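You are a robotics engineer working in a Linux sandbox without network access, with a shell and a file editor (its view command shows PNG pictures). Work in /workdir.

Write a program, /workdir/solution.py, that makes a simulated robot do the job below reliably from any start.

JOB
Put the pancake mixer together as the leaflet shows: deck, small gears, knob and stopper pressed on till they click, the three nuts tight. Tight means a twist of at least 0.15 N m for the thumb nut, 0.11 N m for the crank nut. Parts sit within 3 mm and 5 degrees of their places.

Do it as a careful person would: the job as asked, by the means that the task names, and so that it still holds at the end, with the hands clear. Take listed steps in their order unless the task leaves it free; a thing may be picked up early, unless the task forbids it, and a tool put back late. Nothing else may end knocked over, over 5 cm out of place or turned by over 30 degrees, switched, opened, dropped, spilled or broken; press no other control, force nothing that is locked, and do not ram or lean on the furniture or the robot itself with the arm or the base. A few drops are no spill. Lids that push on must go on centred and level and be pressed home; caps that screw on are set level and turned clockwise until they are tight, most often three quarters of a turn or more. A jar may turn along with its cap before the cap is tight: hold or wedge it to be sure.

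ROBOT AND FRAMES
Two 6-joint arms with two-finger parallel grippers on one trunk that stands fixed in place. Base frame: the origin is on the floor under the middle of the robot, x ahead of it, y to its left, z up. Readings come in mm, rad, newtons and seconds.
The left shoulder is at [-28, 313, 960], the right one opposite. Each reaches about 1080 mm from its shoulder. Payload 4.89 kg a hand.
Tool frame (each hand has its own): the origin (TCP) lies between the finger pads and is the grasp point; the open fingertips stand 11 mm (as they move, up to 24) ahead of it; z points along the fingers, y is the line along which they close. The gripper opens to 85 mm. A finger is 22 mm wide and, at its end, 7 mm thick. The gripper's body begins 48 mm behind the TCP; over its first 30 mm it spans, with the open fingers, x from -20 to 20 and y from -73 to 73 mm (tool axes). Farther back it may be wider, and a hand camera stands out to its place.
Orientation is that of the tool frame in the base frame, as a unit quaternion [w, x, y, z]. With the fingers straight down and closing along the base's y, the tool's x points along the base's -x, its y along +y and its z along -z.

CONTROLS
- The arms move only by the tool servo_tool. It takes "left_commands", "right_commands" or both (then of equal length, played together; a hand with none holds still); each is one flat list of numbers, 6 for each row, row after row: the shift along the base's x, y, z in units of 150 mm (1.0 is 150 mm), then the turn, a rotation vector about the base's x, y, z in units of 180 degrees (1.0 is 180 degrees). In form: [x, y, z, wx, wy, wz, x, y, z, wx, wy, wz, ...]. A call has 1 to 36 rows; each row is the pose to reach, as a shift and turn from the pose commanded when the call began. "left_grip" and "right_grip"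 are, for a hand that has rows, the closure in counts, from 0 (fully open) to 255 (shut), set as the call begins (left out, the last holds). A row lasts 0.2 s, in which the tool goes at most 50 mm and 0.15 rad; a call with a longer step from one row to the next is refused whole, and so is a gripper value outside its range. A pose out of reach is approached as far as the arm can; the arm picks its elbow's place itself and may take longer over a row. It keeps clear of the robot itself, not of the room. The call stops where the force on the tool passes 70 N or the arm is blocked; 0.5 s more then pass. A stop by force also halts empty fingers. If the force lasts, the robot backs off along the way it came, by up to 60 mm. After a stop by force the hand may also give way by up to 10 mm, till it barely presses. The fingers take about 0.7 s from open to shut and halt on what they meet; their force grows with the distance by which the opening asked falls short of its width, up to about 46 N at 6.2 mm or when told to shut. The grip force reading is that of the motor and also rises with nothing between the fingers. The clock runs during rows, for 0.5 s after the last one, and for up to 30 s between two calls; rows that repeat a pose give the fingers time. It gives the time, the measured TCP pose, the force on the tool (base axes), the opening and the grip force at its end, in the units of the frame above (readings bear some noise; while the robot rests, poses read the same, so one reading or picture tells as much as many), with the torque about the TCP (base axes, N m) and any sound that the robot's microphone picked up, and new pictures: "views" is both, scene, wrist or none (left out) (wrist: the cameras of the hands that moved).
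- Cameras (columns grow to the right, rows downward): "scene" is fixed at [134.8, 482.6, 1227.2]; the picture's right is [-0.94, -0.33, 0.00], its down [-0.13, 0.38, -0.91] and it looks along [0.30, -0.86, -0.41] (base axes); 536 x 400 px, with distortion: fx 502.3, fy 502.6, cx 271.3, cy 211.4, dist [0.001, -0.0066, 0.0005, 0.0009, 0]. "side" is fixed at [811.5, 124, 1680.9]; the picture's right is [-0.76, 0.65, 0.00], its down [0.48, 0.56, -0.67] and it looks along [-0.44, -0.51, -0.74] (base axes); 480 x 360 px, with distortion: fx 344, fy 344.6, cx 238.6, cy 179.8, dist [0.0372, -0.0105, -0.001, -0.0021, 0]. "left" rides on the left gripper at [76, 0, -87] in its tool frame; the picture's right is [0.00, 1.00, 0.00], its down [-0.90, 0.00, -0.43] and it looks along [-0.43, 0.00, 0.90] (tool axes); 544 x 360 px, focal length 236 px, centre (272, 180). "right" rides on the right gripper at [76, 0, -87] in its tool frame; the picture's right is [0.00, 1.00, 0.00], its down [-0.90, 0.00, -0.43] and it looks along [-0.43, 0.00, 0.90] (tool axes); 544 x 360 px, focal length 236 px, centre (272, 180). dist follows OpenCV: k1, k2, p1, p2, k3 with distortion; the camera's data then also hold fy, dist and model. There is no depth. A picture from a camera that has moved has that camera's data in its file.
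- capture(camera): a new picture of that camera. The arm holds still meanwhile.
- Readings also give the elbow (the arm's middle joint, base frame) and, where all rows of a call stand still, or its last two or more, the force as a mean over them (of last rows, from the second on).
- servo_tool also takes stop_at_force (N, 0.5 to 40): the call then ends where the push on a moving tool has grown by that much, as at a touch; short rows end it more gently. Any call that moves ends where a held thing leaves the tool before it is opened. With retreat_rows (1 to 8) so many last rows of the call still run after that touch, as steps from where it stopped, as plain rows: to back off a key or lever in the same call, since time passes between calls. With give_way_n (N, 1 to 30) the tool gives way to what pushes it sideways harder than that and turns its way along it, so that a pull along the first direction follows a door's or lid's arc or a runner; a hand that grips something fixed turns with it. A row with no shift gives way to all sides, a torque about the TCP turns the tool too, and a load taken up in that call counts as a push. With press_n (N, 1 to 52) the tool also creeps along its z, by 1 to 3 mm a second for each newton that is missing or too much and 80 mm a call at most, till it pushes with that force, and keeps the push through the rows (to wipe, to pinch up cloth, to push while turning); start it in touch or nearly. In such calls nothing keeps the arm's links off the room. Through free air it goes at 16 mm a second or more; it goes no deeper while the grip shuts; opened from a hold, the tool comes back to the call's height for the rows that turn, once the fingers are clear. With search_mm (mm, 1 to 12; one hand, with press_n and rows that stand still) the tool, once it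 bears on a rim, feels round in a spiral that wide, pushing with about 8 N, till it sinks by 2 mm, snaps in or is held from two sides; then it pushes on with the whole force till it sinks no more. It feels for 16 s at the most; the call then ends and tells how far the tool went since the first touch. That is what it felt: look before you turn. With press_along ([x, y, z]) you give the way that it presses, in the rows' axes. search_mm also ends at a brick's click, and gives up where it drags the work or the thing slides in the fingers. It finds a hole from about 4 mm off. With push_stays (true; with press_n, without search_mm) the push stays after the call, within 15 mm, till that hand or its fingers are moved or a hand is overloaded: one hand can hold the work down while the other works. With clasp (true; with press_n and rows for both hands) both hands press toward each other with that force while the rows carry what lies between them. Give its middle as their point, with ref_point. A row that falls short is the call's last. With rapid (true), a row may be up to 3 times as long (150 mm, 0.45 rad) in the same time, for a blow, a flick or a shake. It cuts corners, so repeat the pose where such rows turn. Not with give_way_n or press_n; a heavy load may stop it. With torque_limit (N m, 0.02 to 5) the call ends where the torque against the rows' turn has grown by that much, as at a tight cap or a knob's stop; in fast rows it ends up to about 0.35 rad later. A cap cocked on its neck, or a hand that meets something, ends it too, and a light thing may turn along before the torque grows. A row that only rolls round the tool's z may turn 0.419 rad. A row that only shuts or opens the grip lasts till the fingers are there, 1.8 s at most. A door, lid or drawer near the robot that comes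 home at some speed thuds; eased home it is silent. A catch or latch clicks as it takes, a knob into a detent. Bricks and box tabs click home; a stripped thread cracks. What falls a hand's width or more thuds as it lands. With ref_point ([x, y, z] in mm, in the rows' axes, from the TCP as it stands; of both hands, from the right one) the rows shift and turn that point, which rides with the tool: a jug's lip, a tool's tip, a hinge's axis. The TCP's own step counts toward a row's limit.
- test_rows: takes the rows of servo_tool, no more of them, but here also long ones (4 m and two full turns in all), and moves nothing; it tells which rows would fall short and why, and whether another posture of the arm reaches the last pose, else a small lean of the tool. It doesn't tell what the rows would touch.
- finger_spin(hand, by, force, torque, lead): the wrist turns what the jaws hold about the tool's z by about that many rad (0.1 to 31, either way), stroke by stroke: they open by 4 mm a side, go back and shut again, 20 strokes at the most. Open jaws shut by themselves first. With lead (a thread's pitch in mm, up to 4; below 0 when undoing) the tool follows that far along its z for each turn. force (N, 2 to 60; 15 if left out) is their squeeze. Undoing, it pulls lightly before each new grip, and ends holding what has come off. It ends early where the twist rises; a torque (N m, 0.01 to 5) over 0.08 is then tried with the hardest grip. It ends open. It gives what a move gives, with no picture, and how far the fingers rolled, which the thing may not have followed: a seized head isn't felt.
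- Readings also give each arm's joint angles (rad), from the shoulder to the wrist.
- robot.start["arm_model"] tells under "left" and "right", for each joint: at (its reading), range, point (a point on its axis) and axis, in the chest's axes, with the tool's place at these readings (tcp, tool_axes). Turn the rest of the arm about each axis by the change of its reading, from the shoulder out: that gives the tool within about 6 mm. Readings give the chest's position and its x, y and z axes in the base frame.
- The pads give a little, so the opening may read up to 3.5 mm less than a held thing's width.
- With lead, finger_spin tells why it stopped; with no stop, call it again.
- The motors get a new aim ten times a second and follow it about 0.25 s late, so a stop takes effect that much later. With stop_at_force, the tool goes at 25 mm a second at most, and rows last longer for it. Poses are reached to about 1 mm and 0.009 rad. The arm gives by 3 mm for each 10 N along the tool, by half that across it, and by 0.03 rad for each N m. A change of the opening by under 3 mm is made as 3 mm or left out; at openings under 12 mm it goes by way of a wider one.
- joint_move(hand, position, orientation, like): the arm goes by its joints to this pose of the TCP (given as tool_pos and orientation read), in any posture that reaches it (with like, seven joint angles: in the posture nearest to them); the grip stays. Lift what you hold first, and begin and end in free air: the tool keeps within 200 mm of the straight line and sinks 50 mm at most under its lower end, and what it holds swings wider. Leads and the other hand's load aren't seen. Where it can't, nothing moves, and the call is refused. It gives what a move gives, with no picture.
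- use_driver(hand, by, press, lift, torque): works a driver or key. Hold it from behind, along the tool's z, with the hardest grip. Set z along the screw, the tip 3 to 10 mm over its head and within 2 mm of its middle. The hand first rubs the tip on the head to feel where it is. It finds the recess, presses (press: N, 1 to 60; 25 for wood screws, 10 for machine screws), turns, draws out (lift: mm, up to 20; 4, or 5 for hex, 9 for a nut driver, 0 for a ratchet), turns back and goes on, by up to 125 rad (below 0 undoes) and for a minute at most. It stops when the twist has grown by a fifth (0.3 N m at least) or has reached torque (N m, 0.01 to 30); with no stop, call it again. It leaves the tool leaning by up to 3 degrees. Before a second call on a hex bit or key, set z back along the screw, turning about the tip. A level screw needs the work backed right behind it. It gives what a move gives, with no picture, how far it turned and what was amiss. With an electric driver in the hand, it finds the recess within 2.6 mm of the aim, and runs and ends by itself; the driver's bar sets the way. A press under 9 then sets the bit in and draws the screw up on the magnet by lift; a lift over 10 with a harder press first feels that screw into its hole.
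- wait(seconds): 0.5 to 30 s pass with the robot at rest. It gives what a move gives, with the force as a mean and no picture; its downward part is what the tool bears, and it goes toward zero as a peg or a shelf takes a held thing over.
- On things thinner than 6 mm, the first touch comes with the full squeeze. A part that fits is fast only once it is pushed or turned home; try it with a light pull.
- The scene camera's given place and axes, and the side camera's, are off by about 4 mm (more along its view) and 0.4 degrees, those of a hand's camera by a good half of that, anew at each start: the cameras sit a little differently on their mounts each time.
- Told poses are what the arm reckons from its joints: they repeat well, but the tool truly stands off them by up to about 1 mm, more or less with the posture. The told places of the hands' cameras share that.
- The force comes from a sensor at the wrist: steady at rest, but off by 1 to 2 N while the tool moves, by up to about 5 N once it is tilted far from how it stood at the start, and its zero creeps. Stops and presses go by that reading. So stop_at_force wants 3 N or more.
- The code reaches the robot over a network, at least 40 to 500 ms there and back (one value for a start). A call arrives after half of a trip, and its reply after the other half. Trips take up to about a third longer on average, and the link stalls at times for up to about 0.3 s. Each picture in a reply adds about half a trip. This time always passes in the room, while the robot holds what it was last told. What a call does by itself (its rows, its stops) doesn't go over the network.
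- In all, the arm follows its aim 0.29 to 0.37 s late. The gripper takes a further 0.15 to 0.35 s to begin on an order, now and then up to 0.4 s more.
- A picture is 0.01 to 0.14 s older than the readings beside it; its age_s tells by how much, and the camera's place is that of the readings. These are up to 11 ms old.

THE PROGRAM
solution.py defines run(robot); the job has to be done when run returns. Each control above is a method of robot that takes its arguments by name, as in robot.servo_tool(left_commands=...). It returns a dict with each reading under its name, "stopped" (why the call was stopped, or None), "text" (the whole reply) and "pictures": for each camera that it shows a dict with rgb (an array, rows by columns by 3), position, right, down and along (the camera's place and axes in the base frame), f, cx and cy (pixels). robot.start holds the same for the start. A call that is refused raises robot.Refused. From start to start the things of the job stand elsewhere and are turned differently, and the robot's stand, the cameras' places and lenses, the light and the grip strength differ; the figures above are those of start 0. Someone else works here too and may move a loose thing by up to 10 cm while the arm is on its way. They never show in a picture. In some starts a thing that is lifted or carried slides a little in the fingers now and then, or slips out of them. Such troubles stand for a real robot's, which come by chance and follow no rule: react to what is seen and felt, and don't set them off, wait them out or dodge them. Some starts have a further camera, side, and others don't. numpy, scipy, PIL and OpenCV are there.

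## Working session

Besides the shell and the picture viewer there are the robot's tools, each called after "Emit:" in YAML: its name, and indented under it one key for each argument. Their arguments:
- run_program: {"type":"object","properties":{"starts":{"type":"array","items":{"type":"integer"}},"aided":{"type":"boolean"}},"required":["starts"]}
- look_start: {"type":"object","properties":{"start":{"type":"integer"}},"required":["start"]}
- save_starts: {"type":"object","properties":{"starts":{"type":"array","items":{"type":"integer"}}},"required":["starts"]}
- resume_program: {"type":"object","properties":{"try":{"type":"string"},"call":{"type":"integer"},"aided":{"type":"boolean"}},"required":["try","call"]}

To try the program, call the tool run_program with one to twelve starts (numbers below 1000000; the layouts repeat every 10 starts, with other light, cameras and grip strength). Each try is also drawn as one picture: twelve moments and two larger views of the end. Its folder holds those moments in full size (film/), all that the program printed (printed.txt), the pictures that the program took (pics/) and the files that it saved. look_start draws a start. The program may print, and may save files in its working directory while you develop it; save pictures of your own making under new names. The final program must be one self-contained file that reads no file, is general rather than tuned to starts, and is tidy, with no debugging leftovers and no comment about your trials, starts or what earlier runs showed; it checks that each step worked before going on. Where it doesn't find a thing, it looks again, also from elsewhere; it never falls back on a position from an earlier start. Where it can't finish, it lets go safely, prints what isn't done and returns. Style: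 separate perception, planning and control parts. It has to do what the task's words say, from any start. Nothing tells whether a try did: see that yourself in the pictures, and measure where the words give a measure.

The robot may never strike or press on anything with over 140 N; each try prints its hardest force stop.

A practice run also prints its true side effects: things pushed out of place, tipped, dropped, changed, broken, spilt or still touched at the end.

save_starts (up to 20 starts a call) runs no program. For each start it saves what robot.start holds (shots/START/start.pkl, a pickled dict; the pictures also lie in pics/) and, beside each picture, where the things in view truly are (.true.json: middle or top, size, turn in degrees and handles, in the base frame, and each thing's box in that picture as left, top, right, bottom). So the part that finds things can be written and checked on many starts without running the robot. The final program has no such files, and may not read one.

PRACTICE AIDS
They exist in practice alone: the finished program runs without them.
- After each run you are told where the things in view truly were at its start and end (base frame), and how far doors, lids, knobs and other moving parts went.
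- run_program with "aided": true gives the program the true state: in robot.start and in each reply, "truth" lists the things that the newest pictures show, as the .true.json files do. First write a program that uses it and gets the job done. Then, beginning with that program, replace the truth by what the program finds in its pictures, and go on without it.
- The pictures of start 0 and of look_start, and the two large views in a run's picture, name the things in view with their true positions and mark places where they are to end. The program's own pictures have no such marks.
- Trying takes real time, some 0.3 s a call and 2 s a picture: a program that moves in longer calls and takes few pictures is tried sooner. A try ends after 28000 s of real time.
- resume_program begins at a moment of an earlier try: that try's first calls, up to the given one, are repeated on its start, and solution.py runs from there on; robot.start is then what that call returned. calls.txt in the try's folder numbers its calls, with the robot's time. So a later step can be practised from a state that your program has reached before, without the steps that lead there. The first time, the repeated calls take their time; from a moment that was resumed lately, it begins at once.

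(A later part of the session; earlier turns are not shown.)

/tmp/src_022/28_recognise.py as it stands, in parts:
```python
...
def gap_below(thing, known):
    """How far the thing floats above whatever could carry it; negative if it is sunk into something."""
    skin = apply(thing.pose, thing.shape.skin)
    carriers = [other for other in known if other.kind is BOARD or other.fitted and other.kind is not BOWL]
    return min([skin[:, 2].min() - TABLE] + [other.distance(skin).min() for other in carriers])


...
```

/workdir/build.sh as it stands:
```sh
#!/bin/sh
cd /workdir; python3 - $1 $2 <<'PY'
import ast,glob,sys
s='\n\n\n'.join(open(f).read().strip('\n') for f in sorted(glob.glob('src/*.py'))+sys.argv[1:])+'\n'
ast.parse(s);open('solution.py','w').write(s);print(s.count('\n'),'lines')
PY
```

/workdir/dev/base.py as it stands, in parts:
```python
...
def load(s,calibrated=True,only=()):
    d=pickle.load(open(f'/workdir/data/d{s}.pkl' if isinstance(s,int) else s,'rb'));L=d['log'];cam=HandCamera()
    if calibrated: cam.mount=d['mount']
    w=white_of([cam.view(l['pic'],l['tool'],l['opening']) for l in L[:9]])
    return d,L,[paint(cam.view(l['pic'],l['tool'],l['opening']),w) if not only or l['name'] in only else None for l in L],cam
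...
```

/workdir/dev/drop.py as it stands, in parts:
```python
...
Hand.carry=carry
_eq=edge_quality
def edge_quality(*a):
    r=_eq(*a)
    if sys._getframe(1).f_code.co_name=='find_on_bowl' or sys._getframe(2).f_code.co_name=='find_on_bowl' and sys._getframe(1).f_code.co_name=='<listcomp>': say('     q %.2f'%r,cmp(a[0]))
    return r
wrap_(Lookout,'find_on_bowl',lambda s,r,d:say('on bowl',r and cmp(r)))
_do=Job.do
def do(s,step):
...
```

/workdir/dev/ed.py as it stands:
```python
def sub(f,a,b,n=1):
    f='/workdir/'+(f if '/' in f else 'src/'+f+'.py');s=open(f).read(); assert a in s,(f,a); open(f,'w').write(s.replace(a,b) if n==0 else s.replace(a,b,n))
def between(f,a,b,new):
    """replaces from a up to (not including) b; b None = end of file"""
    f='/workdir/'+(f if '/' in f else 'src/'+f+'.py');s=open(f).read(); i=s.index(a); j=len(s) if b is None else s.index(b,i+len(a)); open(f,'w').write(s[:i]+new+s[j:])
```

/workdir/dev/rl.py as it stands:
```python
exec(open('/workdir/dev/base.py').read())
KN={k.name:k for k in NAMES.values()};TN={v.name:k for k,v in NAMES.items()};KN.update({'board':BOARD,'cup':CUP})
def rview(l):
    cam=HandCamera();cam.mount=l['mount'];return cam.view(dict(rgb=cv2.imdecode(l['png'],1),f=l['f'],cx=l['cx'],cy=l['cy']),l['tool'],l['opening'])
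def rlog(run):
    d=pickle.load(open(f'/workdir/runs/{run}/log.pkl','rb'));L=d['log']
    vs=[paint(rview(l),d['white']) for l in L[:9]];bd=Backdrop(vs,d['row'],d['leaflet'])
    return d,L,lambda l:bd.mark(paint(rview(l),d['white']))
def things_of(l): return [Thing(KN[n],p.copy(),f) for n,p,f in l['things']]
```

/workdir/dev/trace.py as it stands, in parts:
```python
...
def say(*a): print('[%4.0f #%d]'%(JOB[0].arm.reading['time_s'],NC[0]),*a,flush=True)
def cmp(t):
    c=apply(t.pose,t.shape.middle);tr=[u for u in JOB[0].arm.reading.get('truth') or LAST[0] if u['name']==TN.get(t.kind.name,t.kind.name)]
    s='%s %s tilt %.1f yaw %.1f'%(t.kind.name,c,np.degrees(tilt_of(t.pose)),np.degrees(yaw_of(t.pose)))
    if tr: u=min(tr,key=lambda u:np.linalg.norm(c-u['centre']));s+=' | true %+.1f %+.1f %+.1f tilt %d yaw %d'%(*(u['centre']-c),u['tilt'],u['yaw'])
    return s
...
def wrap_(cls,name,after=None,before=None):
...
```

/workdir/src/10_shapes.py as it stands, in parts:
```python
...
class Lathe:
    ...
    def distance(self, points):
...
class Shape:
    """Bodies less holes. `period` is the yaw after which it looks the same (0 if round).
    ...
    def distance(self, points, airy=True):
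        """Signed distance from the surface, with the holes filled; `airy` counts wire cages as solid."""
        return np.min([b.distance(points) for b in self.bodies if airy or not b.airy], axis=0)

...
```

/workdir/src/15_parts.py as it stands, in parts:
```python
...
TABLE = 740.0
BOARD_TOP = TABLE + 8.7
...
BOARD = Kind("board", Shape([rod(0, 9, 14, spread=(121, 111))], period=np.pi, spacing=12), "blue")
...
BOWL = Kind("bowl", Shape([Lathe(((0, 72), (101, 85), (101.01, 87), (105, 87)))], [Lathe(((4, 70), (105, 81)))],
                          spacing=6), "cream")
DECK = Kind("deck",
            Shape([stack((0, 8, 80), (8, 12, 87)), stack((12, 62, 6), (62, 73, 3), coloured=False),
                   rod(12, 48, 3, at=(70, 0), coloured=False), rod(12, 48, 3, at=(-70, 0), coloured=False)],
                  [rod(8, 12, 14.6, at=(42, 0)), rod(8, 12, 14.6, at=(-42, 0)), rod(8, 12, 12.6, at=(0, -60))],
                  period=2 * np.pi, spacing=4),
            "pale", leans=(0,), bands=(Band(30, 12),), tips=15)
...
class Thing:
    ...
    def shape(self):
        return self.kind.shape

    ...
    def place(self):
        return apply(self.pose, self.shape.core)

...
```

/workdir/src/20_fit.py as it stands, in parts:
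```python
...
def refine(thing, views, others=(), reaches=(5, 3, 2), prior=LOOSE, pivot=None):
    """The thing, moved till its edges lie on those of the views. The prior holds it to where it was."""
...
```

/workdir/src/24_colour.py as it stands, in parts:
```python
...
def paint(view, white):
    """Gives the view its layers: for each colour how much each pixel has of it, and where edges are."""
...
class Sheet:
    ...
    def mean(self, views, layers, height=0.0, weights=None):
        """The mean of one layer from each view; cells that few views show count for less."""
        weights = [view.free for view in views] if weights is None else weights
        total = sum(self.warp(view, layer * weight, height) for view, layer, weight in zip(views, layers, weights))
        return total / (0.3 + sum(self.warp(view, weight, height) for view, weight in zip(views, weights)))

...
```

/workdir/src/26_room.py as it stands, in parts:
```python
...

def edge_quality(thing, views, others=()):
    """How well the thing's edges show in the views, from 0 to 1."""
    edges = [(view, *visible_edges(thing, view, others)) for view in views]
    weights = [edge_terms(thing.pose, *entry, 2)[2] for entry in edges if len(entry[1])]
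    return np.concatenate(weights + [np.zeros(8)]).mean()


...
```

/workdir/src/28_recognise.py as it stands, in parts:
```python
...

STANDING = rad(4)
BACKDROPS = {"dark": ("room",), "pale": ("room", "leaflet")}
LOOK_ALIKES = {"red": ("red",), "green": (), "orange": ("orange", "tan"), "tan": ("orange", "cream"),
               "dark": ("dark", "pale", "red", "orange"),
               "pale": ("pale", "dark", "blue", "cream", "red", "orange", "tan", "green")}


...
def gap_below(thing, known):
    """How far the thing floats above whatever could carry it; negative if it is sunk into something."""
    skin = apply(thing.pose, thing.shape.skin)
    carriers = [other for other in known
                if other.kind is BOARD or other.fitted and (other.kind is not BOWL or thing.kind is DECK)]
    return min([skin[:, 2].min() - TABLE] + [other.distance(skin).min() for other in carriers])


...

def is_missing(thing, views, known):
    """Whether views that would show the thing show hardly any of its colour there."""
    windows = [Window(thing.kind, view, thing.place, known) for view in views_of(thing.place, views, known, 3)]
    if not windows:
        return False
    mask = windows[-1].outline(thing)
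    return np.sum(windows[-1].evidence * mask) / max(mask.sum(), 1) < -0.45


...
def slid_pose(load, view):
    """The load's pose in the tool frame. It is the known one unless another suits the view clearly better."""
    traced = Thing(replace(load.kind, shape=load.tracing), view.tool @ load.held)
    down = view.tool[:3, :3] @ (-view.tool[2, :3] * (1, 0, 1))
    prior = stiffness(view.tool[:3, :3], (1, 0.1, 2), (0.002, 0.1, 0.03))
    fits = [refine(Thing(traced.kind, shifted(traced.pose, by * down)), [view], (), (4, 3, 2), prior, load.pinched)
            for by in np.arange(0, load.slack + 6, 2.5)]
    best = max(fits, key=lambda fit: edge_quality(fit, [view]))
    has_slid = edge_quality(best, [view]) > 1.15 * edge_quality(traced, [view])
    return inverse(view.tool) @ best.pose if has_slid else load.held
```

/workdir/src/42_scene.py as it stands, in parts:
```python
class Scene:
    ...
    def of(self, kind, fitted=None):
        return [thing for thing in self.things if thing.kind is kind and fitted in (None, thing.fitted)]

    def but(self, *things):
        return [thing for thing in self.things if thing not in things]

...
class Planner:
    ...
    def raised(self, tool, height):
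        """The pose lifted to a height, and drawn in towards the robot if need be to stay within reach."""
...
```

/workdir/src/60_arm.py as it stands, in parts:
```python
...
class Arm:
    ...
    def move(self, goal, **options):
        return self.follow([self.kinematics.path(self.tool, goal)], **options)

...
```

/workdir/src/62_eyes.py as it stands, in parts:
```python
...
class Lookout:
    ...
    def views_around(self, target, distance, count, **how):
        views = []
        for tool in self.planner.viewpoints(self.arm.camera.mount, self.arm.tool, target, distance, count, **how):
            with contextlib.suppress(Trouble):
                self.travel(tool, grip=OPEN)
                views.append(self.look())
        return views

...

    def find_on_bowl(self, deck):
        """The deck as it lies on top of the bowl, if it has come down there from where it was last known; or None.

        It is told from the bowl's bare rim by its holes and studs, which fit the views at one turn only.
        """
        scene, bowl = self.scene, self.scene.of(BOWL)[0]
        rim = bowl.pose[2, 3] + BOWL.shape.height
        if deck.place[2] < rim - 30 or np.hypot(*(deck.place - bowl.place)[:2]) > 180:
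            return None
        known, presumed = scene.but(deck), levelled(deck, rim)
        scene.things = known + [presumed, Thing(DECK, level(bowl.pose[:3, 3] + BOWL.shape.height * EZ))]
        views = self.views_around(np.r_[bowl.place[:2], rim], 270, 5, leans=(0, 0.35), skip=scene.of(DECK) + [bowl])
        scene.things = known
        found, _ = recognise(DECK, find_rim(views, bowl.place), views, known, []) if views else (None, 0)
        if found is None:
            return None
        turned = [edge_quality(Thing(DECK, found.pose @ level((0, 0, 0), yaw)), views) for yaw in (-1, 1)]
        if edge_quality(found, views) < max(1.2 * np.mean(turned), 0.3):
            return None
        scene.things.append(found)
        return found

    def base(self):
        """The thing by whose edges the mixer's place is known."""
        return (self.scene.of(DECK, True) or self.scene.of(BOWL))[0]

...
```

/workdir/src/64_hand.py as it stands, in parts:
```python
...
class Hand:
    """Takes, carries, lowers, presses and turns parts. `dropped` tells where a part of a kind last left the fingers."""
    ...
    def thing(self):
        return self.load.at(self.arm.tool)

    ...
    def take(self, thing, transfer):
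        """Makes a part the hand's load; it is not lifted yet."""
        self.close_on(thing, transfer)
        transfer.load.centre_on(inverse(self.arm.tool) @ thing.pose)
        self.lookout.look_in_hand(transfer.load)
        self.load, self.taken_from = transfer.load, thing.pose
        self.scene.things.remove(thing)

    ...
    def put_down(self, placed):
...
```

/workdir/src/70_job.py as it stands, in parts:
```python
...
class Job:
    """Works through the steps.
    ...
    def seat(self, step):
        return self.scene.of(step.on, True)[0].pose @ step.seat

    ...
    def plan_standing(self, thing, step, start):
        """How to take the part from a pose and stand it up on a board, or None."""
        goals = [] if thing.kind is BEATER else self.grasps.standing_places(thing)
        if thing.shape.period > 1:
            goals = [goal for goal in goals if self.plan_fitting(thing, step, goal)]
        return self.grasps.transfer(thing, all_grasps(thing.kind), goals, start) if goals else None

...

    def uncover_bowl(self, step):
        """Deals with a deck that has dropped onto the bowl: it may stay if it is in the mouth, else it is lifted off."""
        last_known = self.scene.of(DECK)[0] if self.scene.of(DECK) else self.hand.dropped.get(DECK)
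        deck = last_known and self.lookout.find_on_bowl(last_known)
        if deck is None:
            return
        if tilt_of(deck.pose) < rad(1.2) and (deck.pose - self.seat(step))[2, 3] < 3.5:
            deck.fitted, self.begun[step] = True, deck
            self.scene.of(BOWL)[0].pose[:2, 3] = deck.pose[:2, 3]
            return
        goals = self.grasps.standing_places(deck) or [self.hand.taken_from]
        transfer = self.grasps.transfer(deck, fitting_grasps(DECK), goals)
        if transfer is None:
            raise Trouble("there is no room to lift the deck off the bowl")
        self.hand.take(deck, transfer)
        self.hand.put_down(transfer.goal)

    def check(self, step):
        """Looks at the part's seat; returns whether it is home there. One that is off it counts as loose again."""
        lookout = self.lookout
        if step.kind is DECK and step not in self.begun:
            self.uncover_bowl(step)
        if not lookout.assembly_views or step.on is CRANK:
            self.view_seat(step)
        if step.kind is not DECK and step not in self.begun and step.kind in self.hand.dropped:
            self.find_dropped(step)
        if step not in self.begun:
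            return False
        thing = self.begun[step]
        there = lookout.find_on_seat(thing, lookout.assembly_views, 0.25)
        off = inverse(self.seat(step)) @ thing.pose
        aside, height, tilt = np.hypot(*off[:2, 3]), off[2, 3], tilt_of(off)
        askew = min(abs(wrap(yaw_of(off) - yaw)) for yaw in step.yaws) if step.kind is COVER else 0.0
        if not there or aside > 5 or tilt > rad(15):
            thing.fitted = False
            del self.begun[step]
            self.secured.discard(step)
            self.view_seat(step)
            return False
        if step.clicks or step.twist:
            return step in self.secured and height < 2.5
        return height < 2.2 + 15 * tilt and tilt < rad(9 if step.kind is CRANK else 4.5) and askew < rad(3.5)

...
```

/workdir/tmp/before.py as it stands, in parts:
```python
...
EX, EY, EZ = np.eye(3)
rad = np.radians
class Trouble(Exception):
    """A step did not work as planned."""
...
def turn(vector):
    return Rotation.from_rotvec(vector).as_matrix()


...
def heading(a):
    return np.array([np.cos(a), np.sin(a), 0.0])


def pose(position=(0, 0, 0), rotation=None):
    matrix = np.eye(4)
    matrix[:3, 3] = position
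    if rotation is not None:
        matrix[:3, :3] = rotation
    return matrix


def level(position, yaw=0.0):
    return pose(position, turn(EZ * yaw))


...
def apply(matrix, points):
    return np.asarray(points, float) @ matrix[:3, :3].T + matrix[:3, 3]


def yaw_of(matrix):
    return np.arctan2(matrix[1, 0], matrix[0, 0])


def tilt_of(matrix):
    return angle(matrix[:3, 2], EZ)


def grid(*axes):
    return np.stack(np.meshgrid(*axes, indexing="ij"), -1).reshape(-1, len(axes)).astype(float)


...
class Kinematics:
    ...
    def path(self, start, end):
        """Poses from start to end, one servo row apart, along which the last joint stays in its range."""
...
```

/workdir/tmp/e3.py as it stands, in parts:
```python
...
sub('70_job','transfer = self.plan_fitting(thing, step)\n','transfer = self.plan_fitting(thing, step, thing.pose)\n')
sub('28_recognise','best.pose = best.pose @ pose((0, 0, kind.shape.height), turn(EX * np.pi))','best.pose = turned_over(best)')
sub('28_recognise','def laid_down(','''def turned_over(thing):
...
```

```bash
cd /workdir && cat > dev/t30.py <<'E'
exec(open('/workdir/dev/rl.py').read())
import json
out=[]
for s in (122,127,128,129):
    d,L,mk=rlog(f'029_start{s}')
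    idx=[i for i,l in enumerate(L) if l['name']=='find_on_bowl'][:5]
    print(s,idx,[ (u['centre'],u['tilt'],u['yaw']) for u in L[idx[-1]]['truth'] if u['name']=='gear deck'])
    out.append(np.hstack([cv2.resize(cv2.imdecode(L[i]['png'],1),None,fx=.6,fy=.6) for i in idx]))
    bare=[i for i,l in enumerate(L) if l['name']=='view_assembly'][:3]
    pickle.dump(dict(L=[L[i] for i in range(9)]+[L[i] for i in idx]+[L[i] for i in bare],white=d['white'],row=d['row'],leaflet=d['leaflet']),open(f'tmp/fall{s}.pkl','wb'))
cv2.imwrite('tmp/a.png',np.vstack(out))
E
python3 dev/t30.py; sed -n 60,128p src/20_fit.py; grep -n "class Shape" -A62 src/10_shapes.py
```

```text
122 [32, 33, 34, 35, 36] [([528.0, -470.0, 876.0], 0, -116.0)]
127 [32, 33, 34, 35, 36] [([411.0, -441.0, 880.0], 13, -61.0)]
128 [32, 33, 34, 35, 36] [([490.0, -334.0, 829.0], 42, 112.0)]
129 [32, 33, 34, 35, 36] [([636.0, -17.0, 831.0], 63, 176.0)]
        self.free = free.astype(np.float32)
        self.free[:3] = self.free[-3:] = self.free[:, :3] = self.free[:, -3:] = 0
        self.floor = 0.25 * np.percentile(self.image, 80)

    def shows(self, points):
        return sample(self.free, self.project(points)) > 0.99

    def trace(self, points, tangents):
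        """Where edge points fall in the picture, and the directions across the edge there."""
        pixels = self.project(points)
        along = unit(self.project(points + 0.1 * tangents) - pixels)
        return pixels, np.c_[-along[:, 1], along[:, 0]]

    def find_edges(self, pixels, normals, reach):
        """For each place: how far along its normal the nearest clear edge lies, and that edge's contrast."""
        across = np.arange(-reach - 1.0, reach + 1.01, 0.5)
        sideways = np.array([-0.7, 0.0, 0.7])[:, None, None] * np.c_[normals[:, 1], -normals[:, 0]][:, None, None]
        lines = pixels[:, None, None] + across[:, None] * normals[:, None, None] + sideways
        profile = sample(self.image, lines).mean(1)
        slope = np.linalg.norm(profile[:, 2:] - profile[:, :-2], axis=-1)
        contrast = slope / (profile[:, 1:-1].mean(-1) + self.floor)
        peaks = (slope[:, 1:-1] >= slope[:, :-2]) & (slope[:, 1:-1] > slope[:, 2:])
        merit = peaks * np.sqrt(contrast[:, 1:-1]) * np.exp(-0.5 * (across[2:-2] / (0.8 * reach)) ** 2)
        best, rows = merit.argmax(1) + 1, np.arange(len(pixels))
        before, peak, after = (slope[rows, best + k] for k in (-1, 0, 1))
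        offset = across[1:-1][best] + 0.25 * (before - after) / np.minimum(before - 2 * peak + after, -1e-6)
        found = merit.max(1) > 0
        return np.where(found, offset, 0.0), np.where(found, contrast[rows, best], 0.0)


def visible_edges(thing, view, others=()):
    """The thing's edge points and tangents that show in the view, in the thing's frame."""
    points, tangents = thing.shape.edges(apply(inverse(thing.pose), view.eye))
    world = apply(thing.pose, points)
    seen = view.shows(world) & (view.depth(world) > 20)
    for other in others:
        seen[seen] = ~other.hides(world[seen], view.eye)
    return points[seen], tangents[seen]


def edge_terms(placed, view, points, tangents, reach):
    """Edge points in the world, their offsets in pixels, their weights, and how a shift moves them."""
    world = apply(placed, points)
    pixels, normals = view.trace(world, tangents @ placed[:3, :3].T)
    offsets, contrast = view.find_edges(pixels, normals, reach)
    weights = np.clip((contrast - 0.015) / 0.1, 0, 1) / (1 + (offsets / (0.3 * reach)) ** 2)
    flat = (pixels - view.centre) / view.focal
    gain = np.c_[normals, -np.sum(normals * flat, 1)] @ view.camera[:3, :3].T
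    return world, offsets, weights, gain * (view.focal / view.depth(world))[:, None]


def twisted(placed, pivot, twist):
    """The pose after a shift twist[:3] and a turn twist[3:] about the pivot."""
    rotation = turn(twist[3:])
    return pose(pivot + twist[:3] + rotation @ (placed[:3, 3] - pivot), rotation @ placed[:3, :3])


def stiffness(axes, shifts, turns):
    """A prior's information matrix, from its spreads along and about the given axes."""
    matrix = np.zeros((6, 6))
    matrix[:3, :3] = axes @ np.diag(np.power(shifts, -2.0)) @ axes.T
    matrix[3:, 3:] = axes @ np.diag(np.power(turns, -2.0)) @ axes.T
    return matrix


LOOSE = stiffness(np.eye(3), (20, 20, 20), (1, 1, 1))
SLIDING = stiffness(np.eye(3), (10, 10, 0.002), (2e-5, 2e-5, 0.2))


90:class Shape:
91-    """Bodies less holes. `period` is the yaw after which it looks the same (0 if round).
92-
93-    `skin` holds points all over it; `core` is the middle of the bodies that have the part's colour.
94-    """
95-
96-    def __init__(self, bodies, holes=(), period=0.0, spacing=2.0):
97-        self.bodies, self.holes, self.period, self.spacing = list(bodies), list(holes), period, spacing
98-        slices = [(b, pair) for b in self.bodies for pair in zip(b.profile, b.profile[1:])
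99-                  if pair[1][0] - pair[0][0] > 0.1]
100-        self.hulls = [np.vstack([b.outline(*corner, max(spacing, corner[1] / 4))[0] for corner in pair])
101-                      for b, pair in slices]
102-        self.tinted = [hull for hull, (b, _) in zip(self.hulls, slices) if b.coloured]
103-        self.skin = np.vstack([b.outline(z, np.interp(z, *np.array(b.profile).T), 5.0)[0] for b in self.bodies
104-                               for z in np.union1d(np.array(b.profile)[:, 0],
105-                                                   np.arange(b.profile[0][0], b.profile[-1][0], 6.0))])
106-        low, high = self.skin.min(0), self.skin.max(0)
107-        self.middle, self.half_size, self.height = (low + high) / 2, (high - low) / 2, high[2]
108-        self.radius = np.linalg.norm(self.skin - self.middle, axis=1).max()
109-        tinted = np.vstack(self.tinted)
110-        self.core = (tinted.min(0) + tinted.max(0)) / 2
111-        self.core_radius = np.linalg.norm(tinted - self.core, axis=1).max()
112-        rims = [lathe.outline(*corner, spacing) for lathe in self.bodies + self.holes for corner in lathe.creases()]
113-        points, tangents = (np.vstack(column) for column in zip(*rims))
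114-        real = (np.abs(self.distance(points)) < 0.15) | (self._hollow(points) < 0.15)
115-        self.rims = points[real], tangents[real]
116-
117-    def _hollow(self, points):
118-        return np.min([np.full(points.shape[:-1], np.inf)] + [hole.distance(points) for hole in self.holes], axis=0)
119-
120-    def distance(self, points, airy=True):
121-        """Signed distance from the surface, with the holes filled; `airy` counts wire cages as solid."""
122-        return np.min([b.distance(points) for b in self.bodies if airy or not b.airy], axis=0)
123-
124-    def hides(self, points, eye, depth=0.25):
125-        """Which points are hidden from the eye by this shape; all in the shape's frame."""
126-        rays = unit(eye - points)
127-        closest = np.sum((self.middle - points) * rays, 1)
128-        miss = np.linalg.norm(points + closest[:, None] * rays - self.middle, axis=1)
129-        hidden = np.zeros(len(points), bool)
130-        near = (miss < self.radius) & (closest > -self.radius)
131-        if near.any():
132-            begin = np.maximum(closest[near] - self.radius, 0)[:, None]
133-            steps = begin + 0.8 + 2 * self.radius * np.linspace(0, 1, int(12 + self.radius / 2)) ** 1.6
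134-            probes = points[near, None] + steps[..., None] * rays[near, None]
135-            solid = self.distance(probes, airy=False) < -depth
136-            if self.holes:
137-                solid[solid] = self._hollow(probes[solid]) > depth
138-            hidden[near] = solid.any(1)
139-        return hidden
140-
141-    def edges(self, eye):
142-        """The edge points that an eye at this place sees, with their tangents."""
143-        far = np.linalg.norm(eye - self.middle)
144-        return self._edges(tuple(np.round((eye - self.middle) / far * 12)), round(5 * np.log(far)))
145-
146-    @functools.lru_cache(maxsize=3000)
147-    def _edges(self, direction, log_distance):
148-        eye = self.middle + unit(direction) * np.exp(log_distance / 5)
149-        flanks = [line for body in self.bodies for line in body.flanks(eye, self.spacing)]
150-        points, tangents = self.rims
151-        if flanks:
152-            extra, directions = (np.vstack(column) for column in zip(*flanks))
```

View /workdir/tmp/a.png

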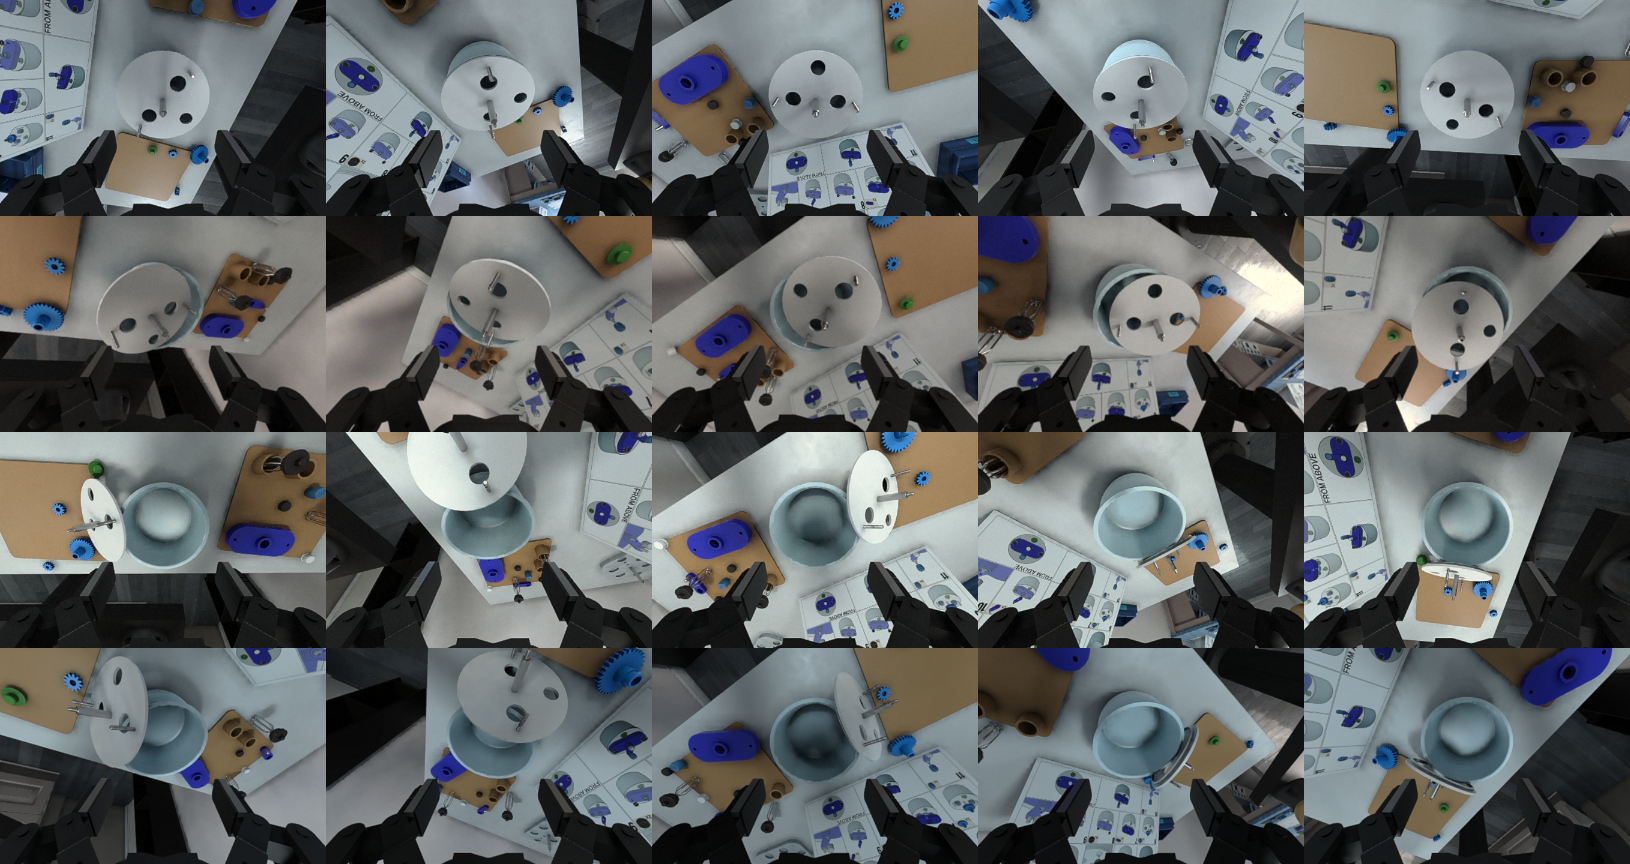

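```bash
cd /workdir && python3 - <<'E'
import sys; sys.path.insert(0,'dev')
from ed import *
sub('28_recognise','''    carriers = [other for other in known
                if other.kind is BOARD or other.fitted and (other.kind is not BOWL or thing.kind is DECK)]
''','''    carriers = [other for other in known if other.kind is BOARD or other.fitted and other.kind is not BOWL]
''')
sub('28_recognise','''def is_missing(''','''def fallen_deck(views, bowl):
    """The deck as it lies on the bowl or leans against it, or None.

    It is told from the bowl's bare rim by its holes and studs, which fit the views at one turn only.
    """
    def turned(thing, yaws):
        return [Thing(DECK, thing.pose @ level((0, 0, 0), yaw)) for yaw in yaws]

    def distinctness(deck):
        return edge_quality(deck, views) - np.mean([edge_quality(other, views) for other in turned(deck, (-1, 1))])

    guesses = [Thing(PLAIN_DECK, level(bowl.pose[:3, 3], bearing) @ pose((aside, 0, height), turn(EY * rad(tilt))))
               for aside, height, tilt in FALLEN for bearing in np.linspace(0, 2 * np.pi, 1 + aside // 4, False)]
    guesses.sort(key=lambda guess: -edge_quality(guess, views, reach=12))
    fits = [refine(guess, views, reaches=(12, 8, 5, 3)) for guess in guesses[:40]]
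    discs = []
    for fit in sorted(fits, key=lambda fit: -edge_quality(fit, views)):
        if all(np.linalg.norm(fit.place - disc.place) > 6 for disc in discs):
            discs.append(fit)
    decks = [refine(max(turned(disc, rad(np.arange(0, 360, 4))), key=lambda deck: edge_quality(deck, views, reach=4)),
                    views) for disc in discs[:4]]
    best = max(decks, key=distinctness)
    return best if distinctness(best) > 0.08 else None


def is_missing(''')
sub('28_recognise','''STANDING = rad(4)
''','''STANDING = rad(4)
PLAIN_DECK = replace(DECK, shape=Shape(DECK.shape.bodies[:2], spacing=6))
# How a deck may come to rest at the bowl: its distance from the bowl's axis, its height, and its tilt outwards.
FALLEN = ((0, 100, 0), (15, 103, -5), (30, 105, 0), (30, 104, -14), (50, 105, 0), (50, 105, -14), (70, 105, 0),
          (92, 75, 66), (108, 68, 54), (125, 58, 42), (148, 45, 30), (165, 25, 15))
''')
sub('26_room','''def edge_quality(thing, views, others=()):
    """How well the thing's edges show in the views, from 0 to 1."""''','''def edge_quality(thing, views, others=(), reach=2):
    """How well the thing's edges show in the views, within so many pixels, from 0 to 1."""''')
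sub('26_room','*entry, 2)[2]','*entry, reach)[2]')
E
cat > dev/t31.py <<'E'
exec(open('/workdir/dev/rl.py').read())
_max=max
for s in map(int,sys.argv[1:]):
    d=pickle.load(open(f'tmp/fall{s}.pkl','rb'));L=d['L']
    for name,ls in (('fallen',L[9:14]),('bare',L[14:])):
        views=[paint(rview(l),d['white']) for l in ls];bowl=[t for t in things_of(ls[0]) if t.kind is BOWL][0]
        src=open('src/28_recognise.py').read();src=src[src.index('def fallen_deck'):src.index('def is_missing')]
        exec(src.replace("    best = max(","    print([(round(distinctness(k),2),round(edge_quality(k,views),2)) for k in decks],len(guesses),len(discs))\n    best = max("))
        t=time.time();r=fallen_deck(views,bowl)
        print(s,name,r and (apply(r.pose,r.shape.middle),round(np.degrees(tilt_of(r.pose)),1),round(np.degrees(yaw_of(r.pose))),r.pose[2,3]),[(u['centre'],u['tilt'],u['yaw']) for u in ls[-1]['truth'] if u['name']=='gear deck'],'%.0fs'%(time.time()-t))
E
python3 dev/t31.py 122 127 > tmp/o1.txt 2>&1 & python3 dev/t31.py 128 129 > tmp/o2.txt 2>&1; wait; cat tmp/o1.txt tmp/o2.txt
```

```text
[(np.float64(0.27), np.float64(0.66)), (np.float64(0.02), np.float64(0.14)), (np.float64(0.03), np.float64(0.16)), (np.float64(0.01), np.float64(0.15))] 229 35
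122 fallen (array([ 528.07, -469.5 ,  875.3 ]), np.float64(0.1), -117, np.float64(838.7964376014905)) [([528.0, -470.0, 876.0], 0, -116.0)] 15s
[(np.float64(0.04), np.float64(0.24)), (np.float64(0.04), np.float64(0.23)), (np.float64(0.01), np.float64(0.14)), (np.float64(0.01), np.float64(0.16))] 229 40
122 bare None [([560.0, -136.0, 785.0], 0, -93.0)] 11s
[(np.float64(0.23), np.float64(0.58)), (np.float64(0.08), np.float64(0.22)), (np.float64(0.03), np.float64(0.17)), (np.float64(0.02), np.float64(0.16))] 229 39
127 fallen (array([ 411.26, -440.7 ,  880.83]), np.float64(13.1), -62, np.float64(845.2737606466059)) [([411.0, -441.0, 880.0], 13, -61.0)] 15s
[(np.float64(0.03), np.float64(0.2)), (np.float64(0.03), np.float64(0.19)), (np.float64(0.04), np.float64(0.21)), (np.float64(0.0), np.float64(0.15))] 229 40
127 bare None [([499.0, -80.0, 785.0], 0, 31.0)] 8s
[(np.float64(0.2), np.float64(0.66)), (np.float64(0.01), np.float64(0.25)), (np.float64(0.08), np.float64(0.36)), (np.float64(0.03), np.float64(0.22))] 229 38
128 fallen (array([ 489.3 , -332.39,  829.8 ]), np.float64(41.4), 112, np.float64(802.4242379785542)) [([490.0, -334.0, 829.0], 42, 112.0)] 15s
[(np.float64(0.02), np.float64(0.18)), (np.float64(0.04), np.float64(0.22)), (np.float64(0.03), np.float64(0.19)), (np.float64(0.03), np.float64(0.21))] 229 40
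128 bare None [([532.0, -111.0, 785.0], 0, -159.0)] 9s
[(np.float64(0.15), np.float64(0.52)), (np.float64(0.02), np.float64(0.29)), (np.float64(0.06), np.float64(0.27)), (np.float64(0.04), np.float64(0.22))] 229 40
129 fallen (array([635.52, -17.15, 830.23]), np.float64(62.8), 176, np.float64(813.5271519100397)) [([636.0, -17.0, 831.0], 63, 176.0)] 14s
[(np.float64(0.01), np.float64(0.27)), (np.float64(0.02), np.float64(0.24)), (np.float64(0.02), np.float64(0.12)), (np.float64(0.03), np.float64(0.16))] 229 40
129 bare None [([484.0, 211.0, 785.0], 0, -149.0)] 8s
```

```bash
cd /workdir && python3 - <<'E'
import sys; sys.path.insert(0,'dev')
from ed import *
between('28_recognise','def fallen_deck(','def is_missing(','''def fallen_poses(place, bowl):
    """Poses, whatever their turn, in which a deck dropped over a place may rest: at the bowl or on loose parts."""
    def around(count):
        return np.linspace(0, 2 * np.pi, count, endpoint=False)

    poses = [level(bowl.pose[:3, 3], bearing) @ pose((aside, 0, height), turn(EY * rad(tilt)))
             for aside, height, tilt in AT_THE_BOWL for bearing in around(1 + aside // 4)]
    poses = [placed for placed in poses if np.hypot(*(placed[:2, 3] - place[:2])) < 160]
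    for spot in grid(*(middle + np.arange(-72, 73, 24) for middle in place[:2]), [BOARD_TOP]):
        if bowl.distance(spot) > 70 and np.hypot(*(spot - place)[:2]) < 85:
            poses += [pose(spot + 80 * np.sin(rad(tilt)) * EZ, turn(heading(bearing) * rad(tilt)))
                      for tilt in (0, 11, 22, 33) for bearing in around(1 + tilt // 3)]
    return poses


def fallen_deck(views, poses):
    """The deck at about one of the poses, or None.

    It is told from other round things by its holes and studs, which fit the views at one turn only.
    """
    def turned(thing, yaws):
        return [Thing(DECK, thing.pose @ level((0, 0, 0), yaw)) for yaw in yaws]

    def best_first(things, reach=2):
        return sorted(things, key=lambda thing: -edge_quality(thing, views, reach=reach))

    guesses, discs = best_first([Thing(PLAIN_DECK, placed) for placed in poses], 12)[:60], []
    for fit in best_first([refine(guess, views, reaches=(12, 8, 5, 3)) for guess in guesses]):
        if all(np.linalg.norm(fit.place - disc.place) > 6 for disc in discs):
            discs.append(fit)
    for deck in best_first([refine(best_first(turned(disc, rad(np.arange(0, 360, 4))), 4)[0], views)
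                            for disc in discs[:4]]):
        if edge_quality(deck, views) > np.mean([edge_quality(other, views) for other in turned(deck, (-1, 1))]) + 0.1:
            return deck
    return None


''')
sub('28_recognise','''FALLEN = ((0, 100, 0), (15, 103, -5), (30, 105, 0), (30, 104, -14), (50, 105, 0), (50, 105, -14), (70, 105, 0),
          (92,''','''AT_THE_BOWL = ((0, 100, 0), (15, 103, -5), (30, 105, 0), (30, 104, -14), (50, 105, 0), (50, 105, -14), (70, 105, 0),
               (92,''')
between('62_eyes','    def find_on_bowl(','    def base(','''    def find_fallen_deck(self, place):
        """The deck, however it has come to rest after it was dropped over the place; or None."""
        self.arm.move(self.planner.raised(self.arm.tool, TABLE + 260))
        views = self.views_around(np.r_[place[:2], TABLE + BOWL.shape.height], 270, 5, leans=(0, 0.35))
        return fallen_deck(views, fallen_poses(place, self.scene.of(BOWL)[0])) if len(views) > 1 else None

''')
between('70_job','    def uncover_bowl(','    def check(','''    def recover_deck(self, step):
        """Sees to a deck that was dropped. Unless it lies in the bowl's mouth or flat below, it is laid down anew."""
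        scene, hand = self.scene, self.hand
        last_known = scene.of(DECK)[0] if scene.of(DECK) else hand.dropped.get(DECK)
        if last_known is None or scene.of(DECK) and last_known.pose[2, 3] < BOARD_TOP + 8:
            return
        scene.things = scene.but(last_known)
        hand.dropped[DECK] = last_known
        deck = self.lookout.find_fallen_deck(last_known.place)
        if deck is None:
            return
        scene.things.append(deck)
        if tilt_of(deck.pose) < rad(1.2) and abs((deck.pose - self.seat(step))[2, 3]) < 3.5:
            deck.fitted, self.begun[step] = True, deck
            scene.of(BOWL)[0].pose[:2, 3] = deck.pose[:2, 3]
        elif deck.pose[2, 3] >= BOARD_TOP + 8:
            transfer = self.plan_standing(deck, step, deck.pose)
            if transfer is None:
                raise Trouble("there is no room to take hold of the deck")
            hand.take(deck, transfer)
            hand.put_down(transfer.goal)

''')
sub('70_job','self.uncover_bowl(step)','self.recover_deck(step)')
between('dev/drop.py','_eq=edge_quality','_do=Job.do','''wrap_(Lookout,'find_fallen_deck',lambda s,r,d:say('fallen deck',r and cmp(r)))
FAILS=[0];_pb=Hand.put_back
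def put_back(s):
    e=sys.exc_info()[1];_pb(s)
    if e is not None and 'forced' not in str(e):
        FAILS[0]+=1
        if FAILS[0]>MAXFAIL: FAILS[0]=-99;raise RuntimeError('too many troubles')
Hand.put_back=put_back
''')
E
cat > dev/drop_plan.py <<'E'
STOP=1;MAXFAIL=1
PLANS={122:dict(bowl=(528,-470),deck=[(-200,-60),(0,0)]),127:dict(bowl=(412,-462),deck=[(-30,0),(-215,-30)]),128:dict(bowl=(484,-484),deck=[(-65,-10),(3,2)]),129:dict(bowl=(726,-105),deck=[(-100,0),(-200,0)])}
E
./build.sh dev/trace.py dev/drop.py
```

```text
2715 lines
```

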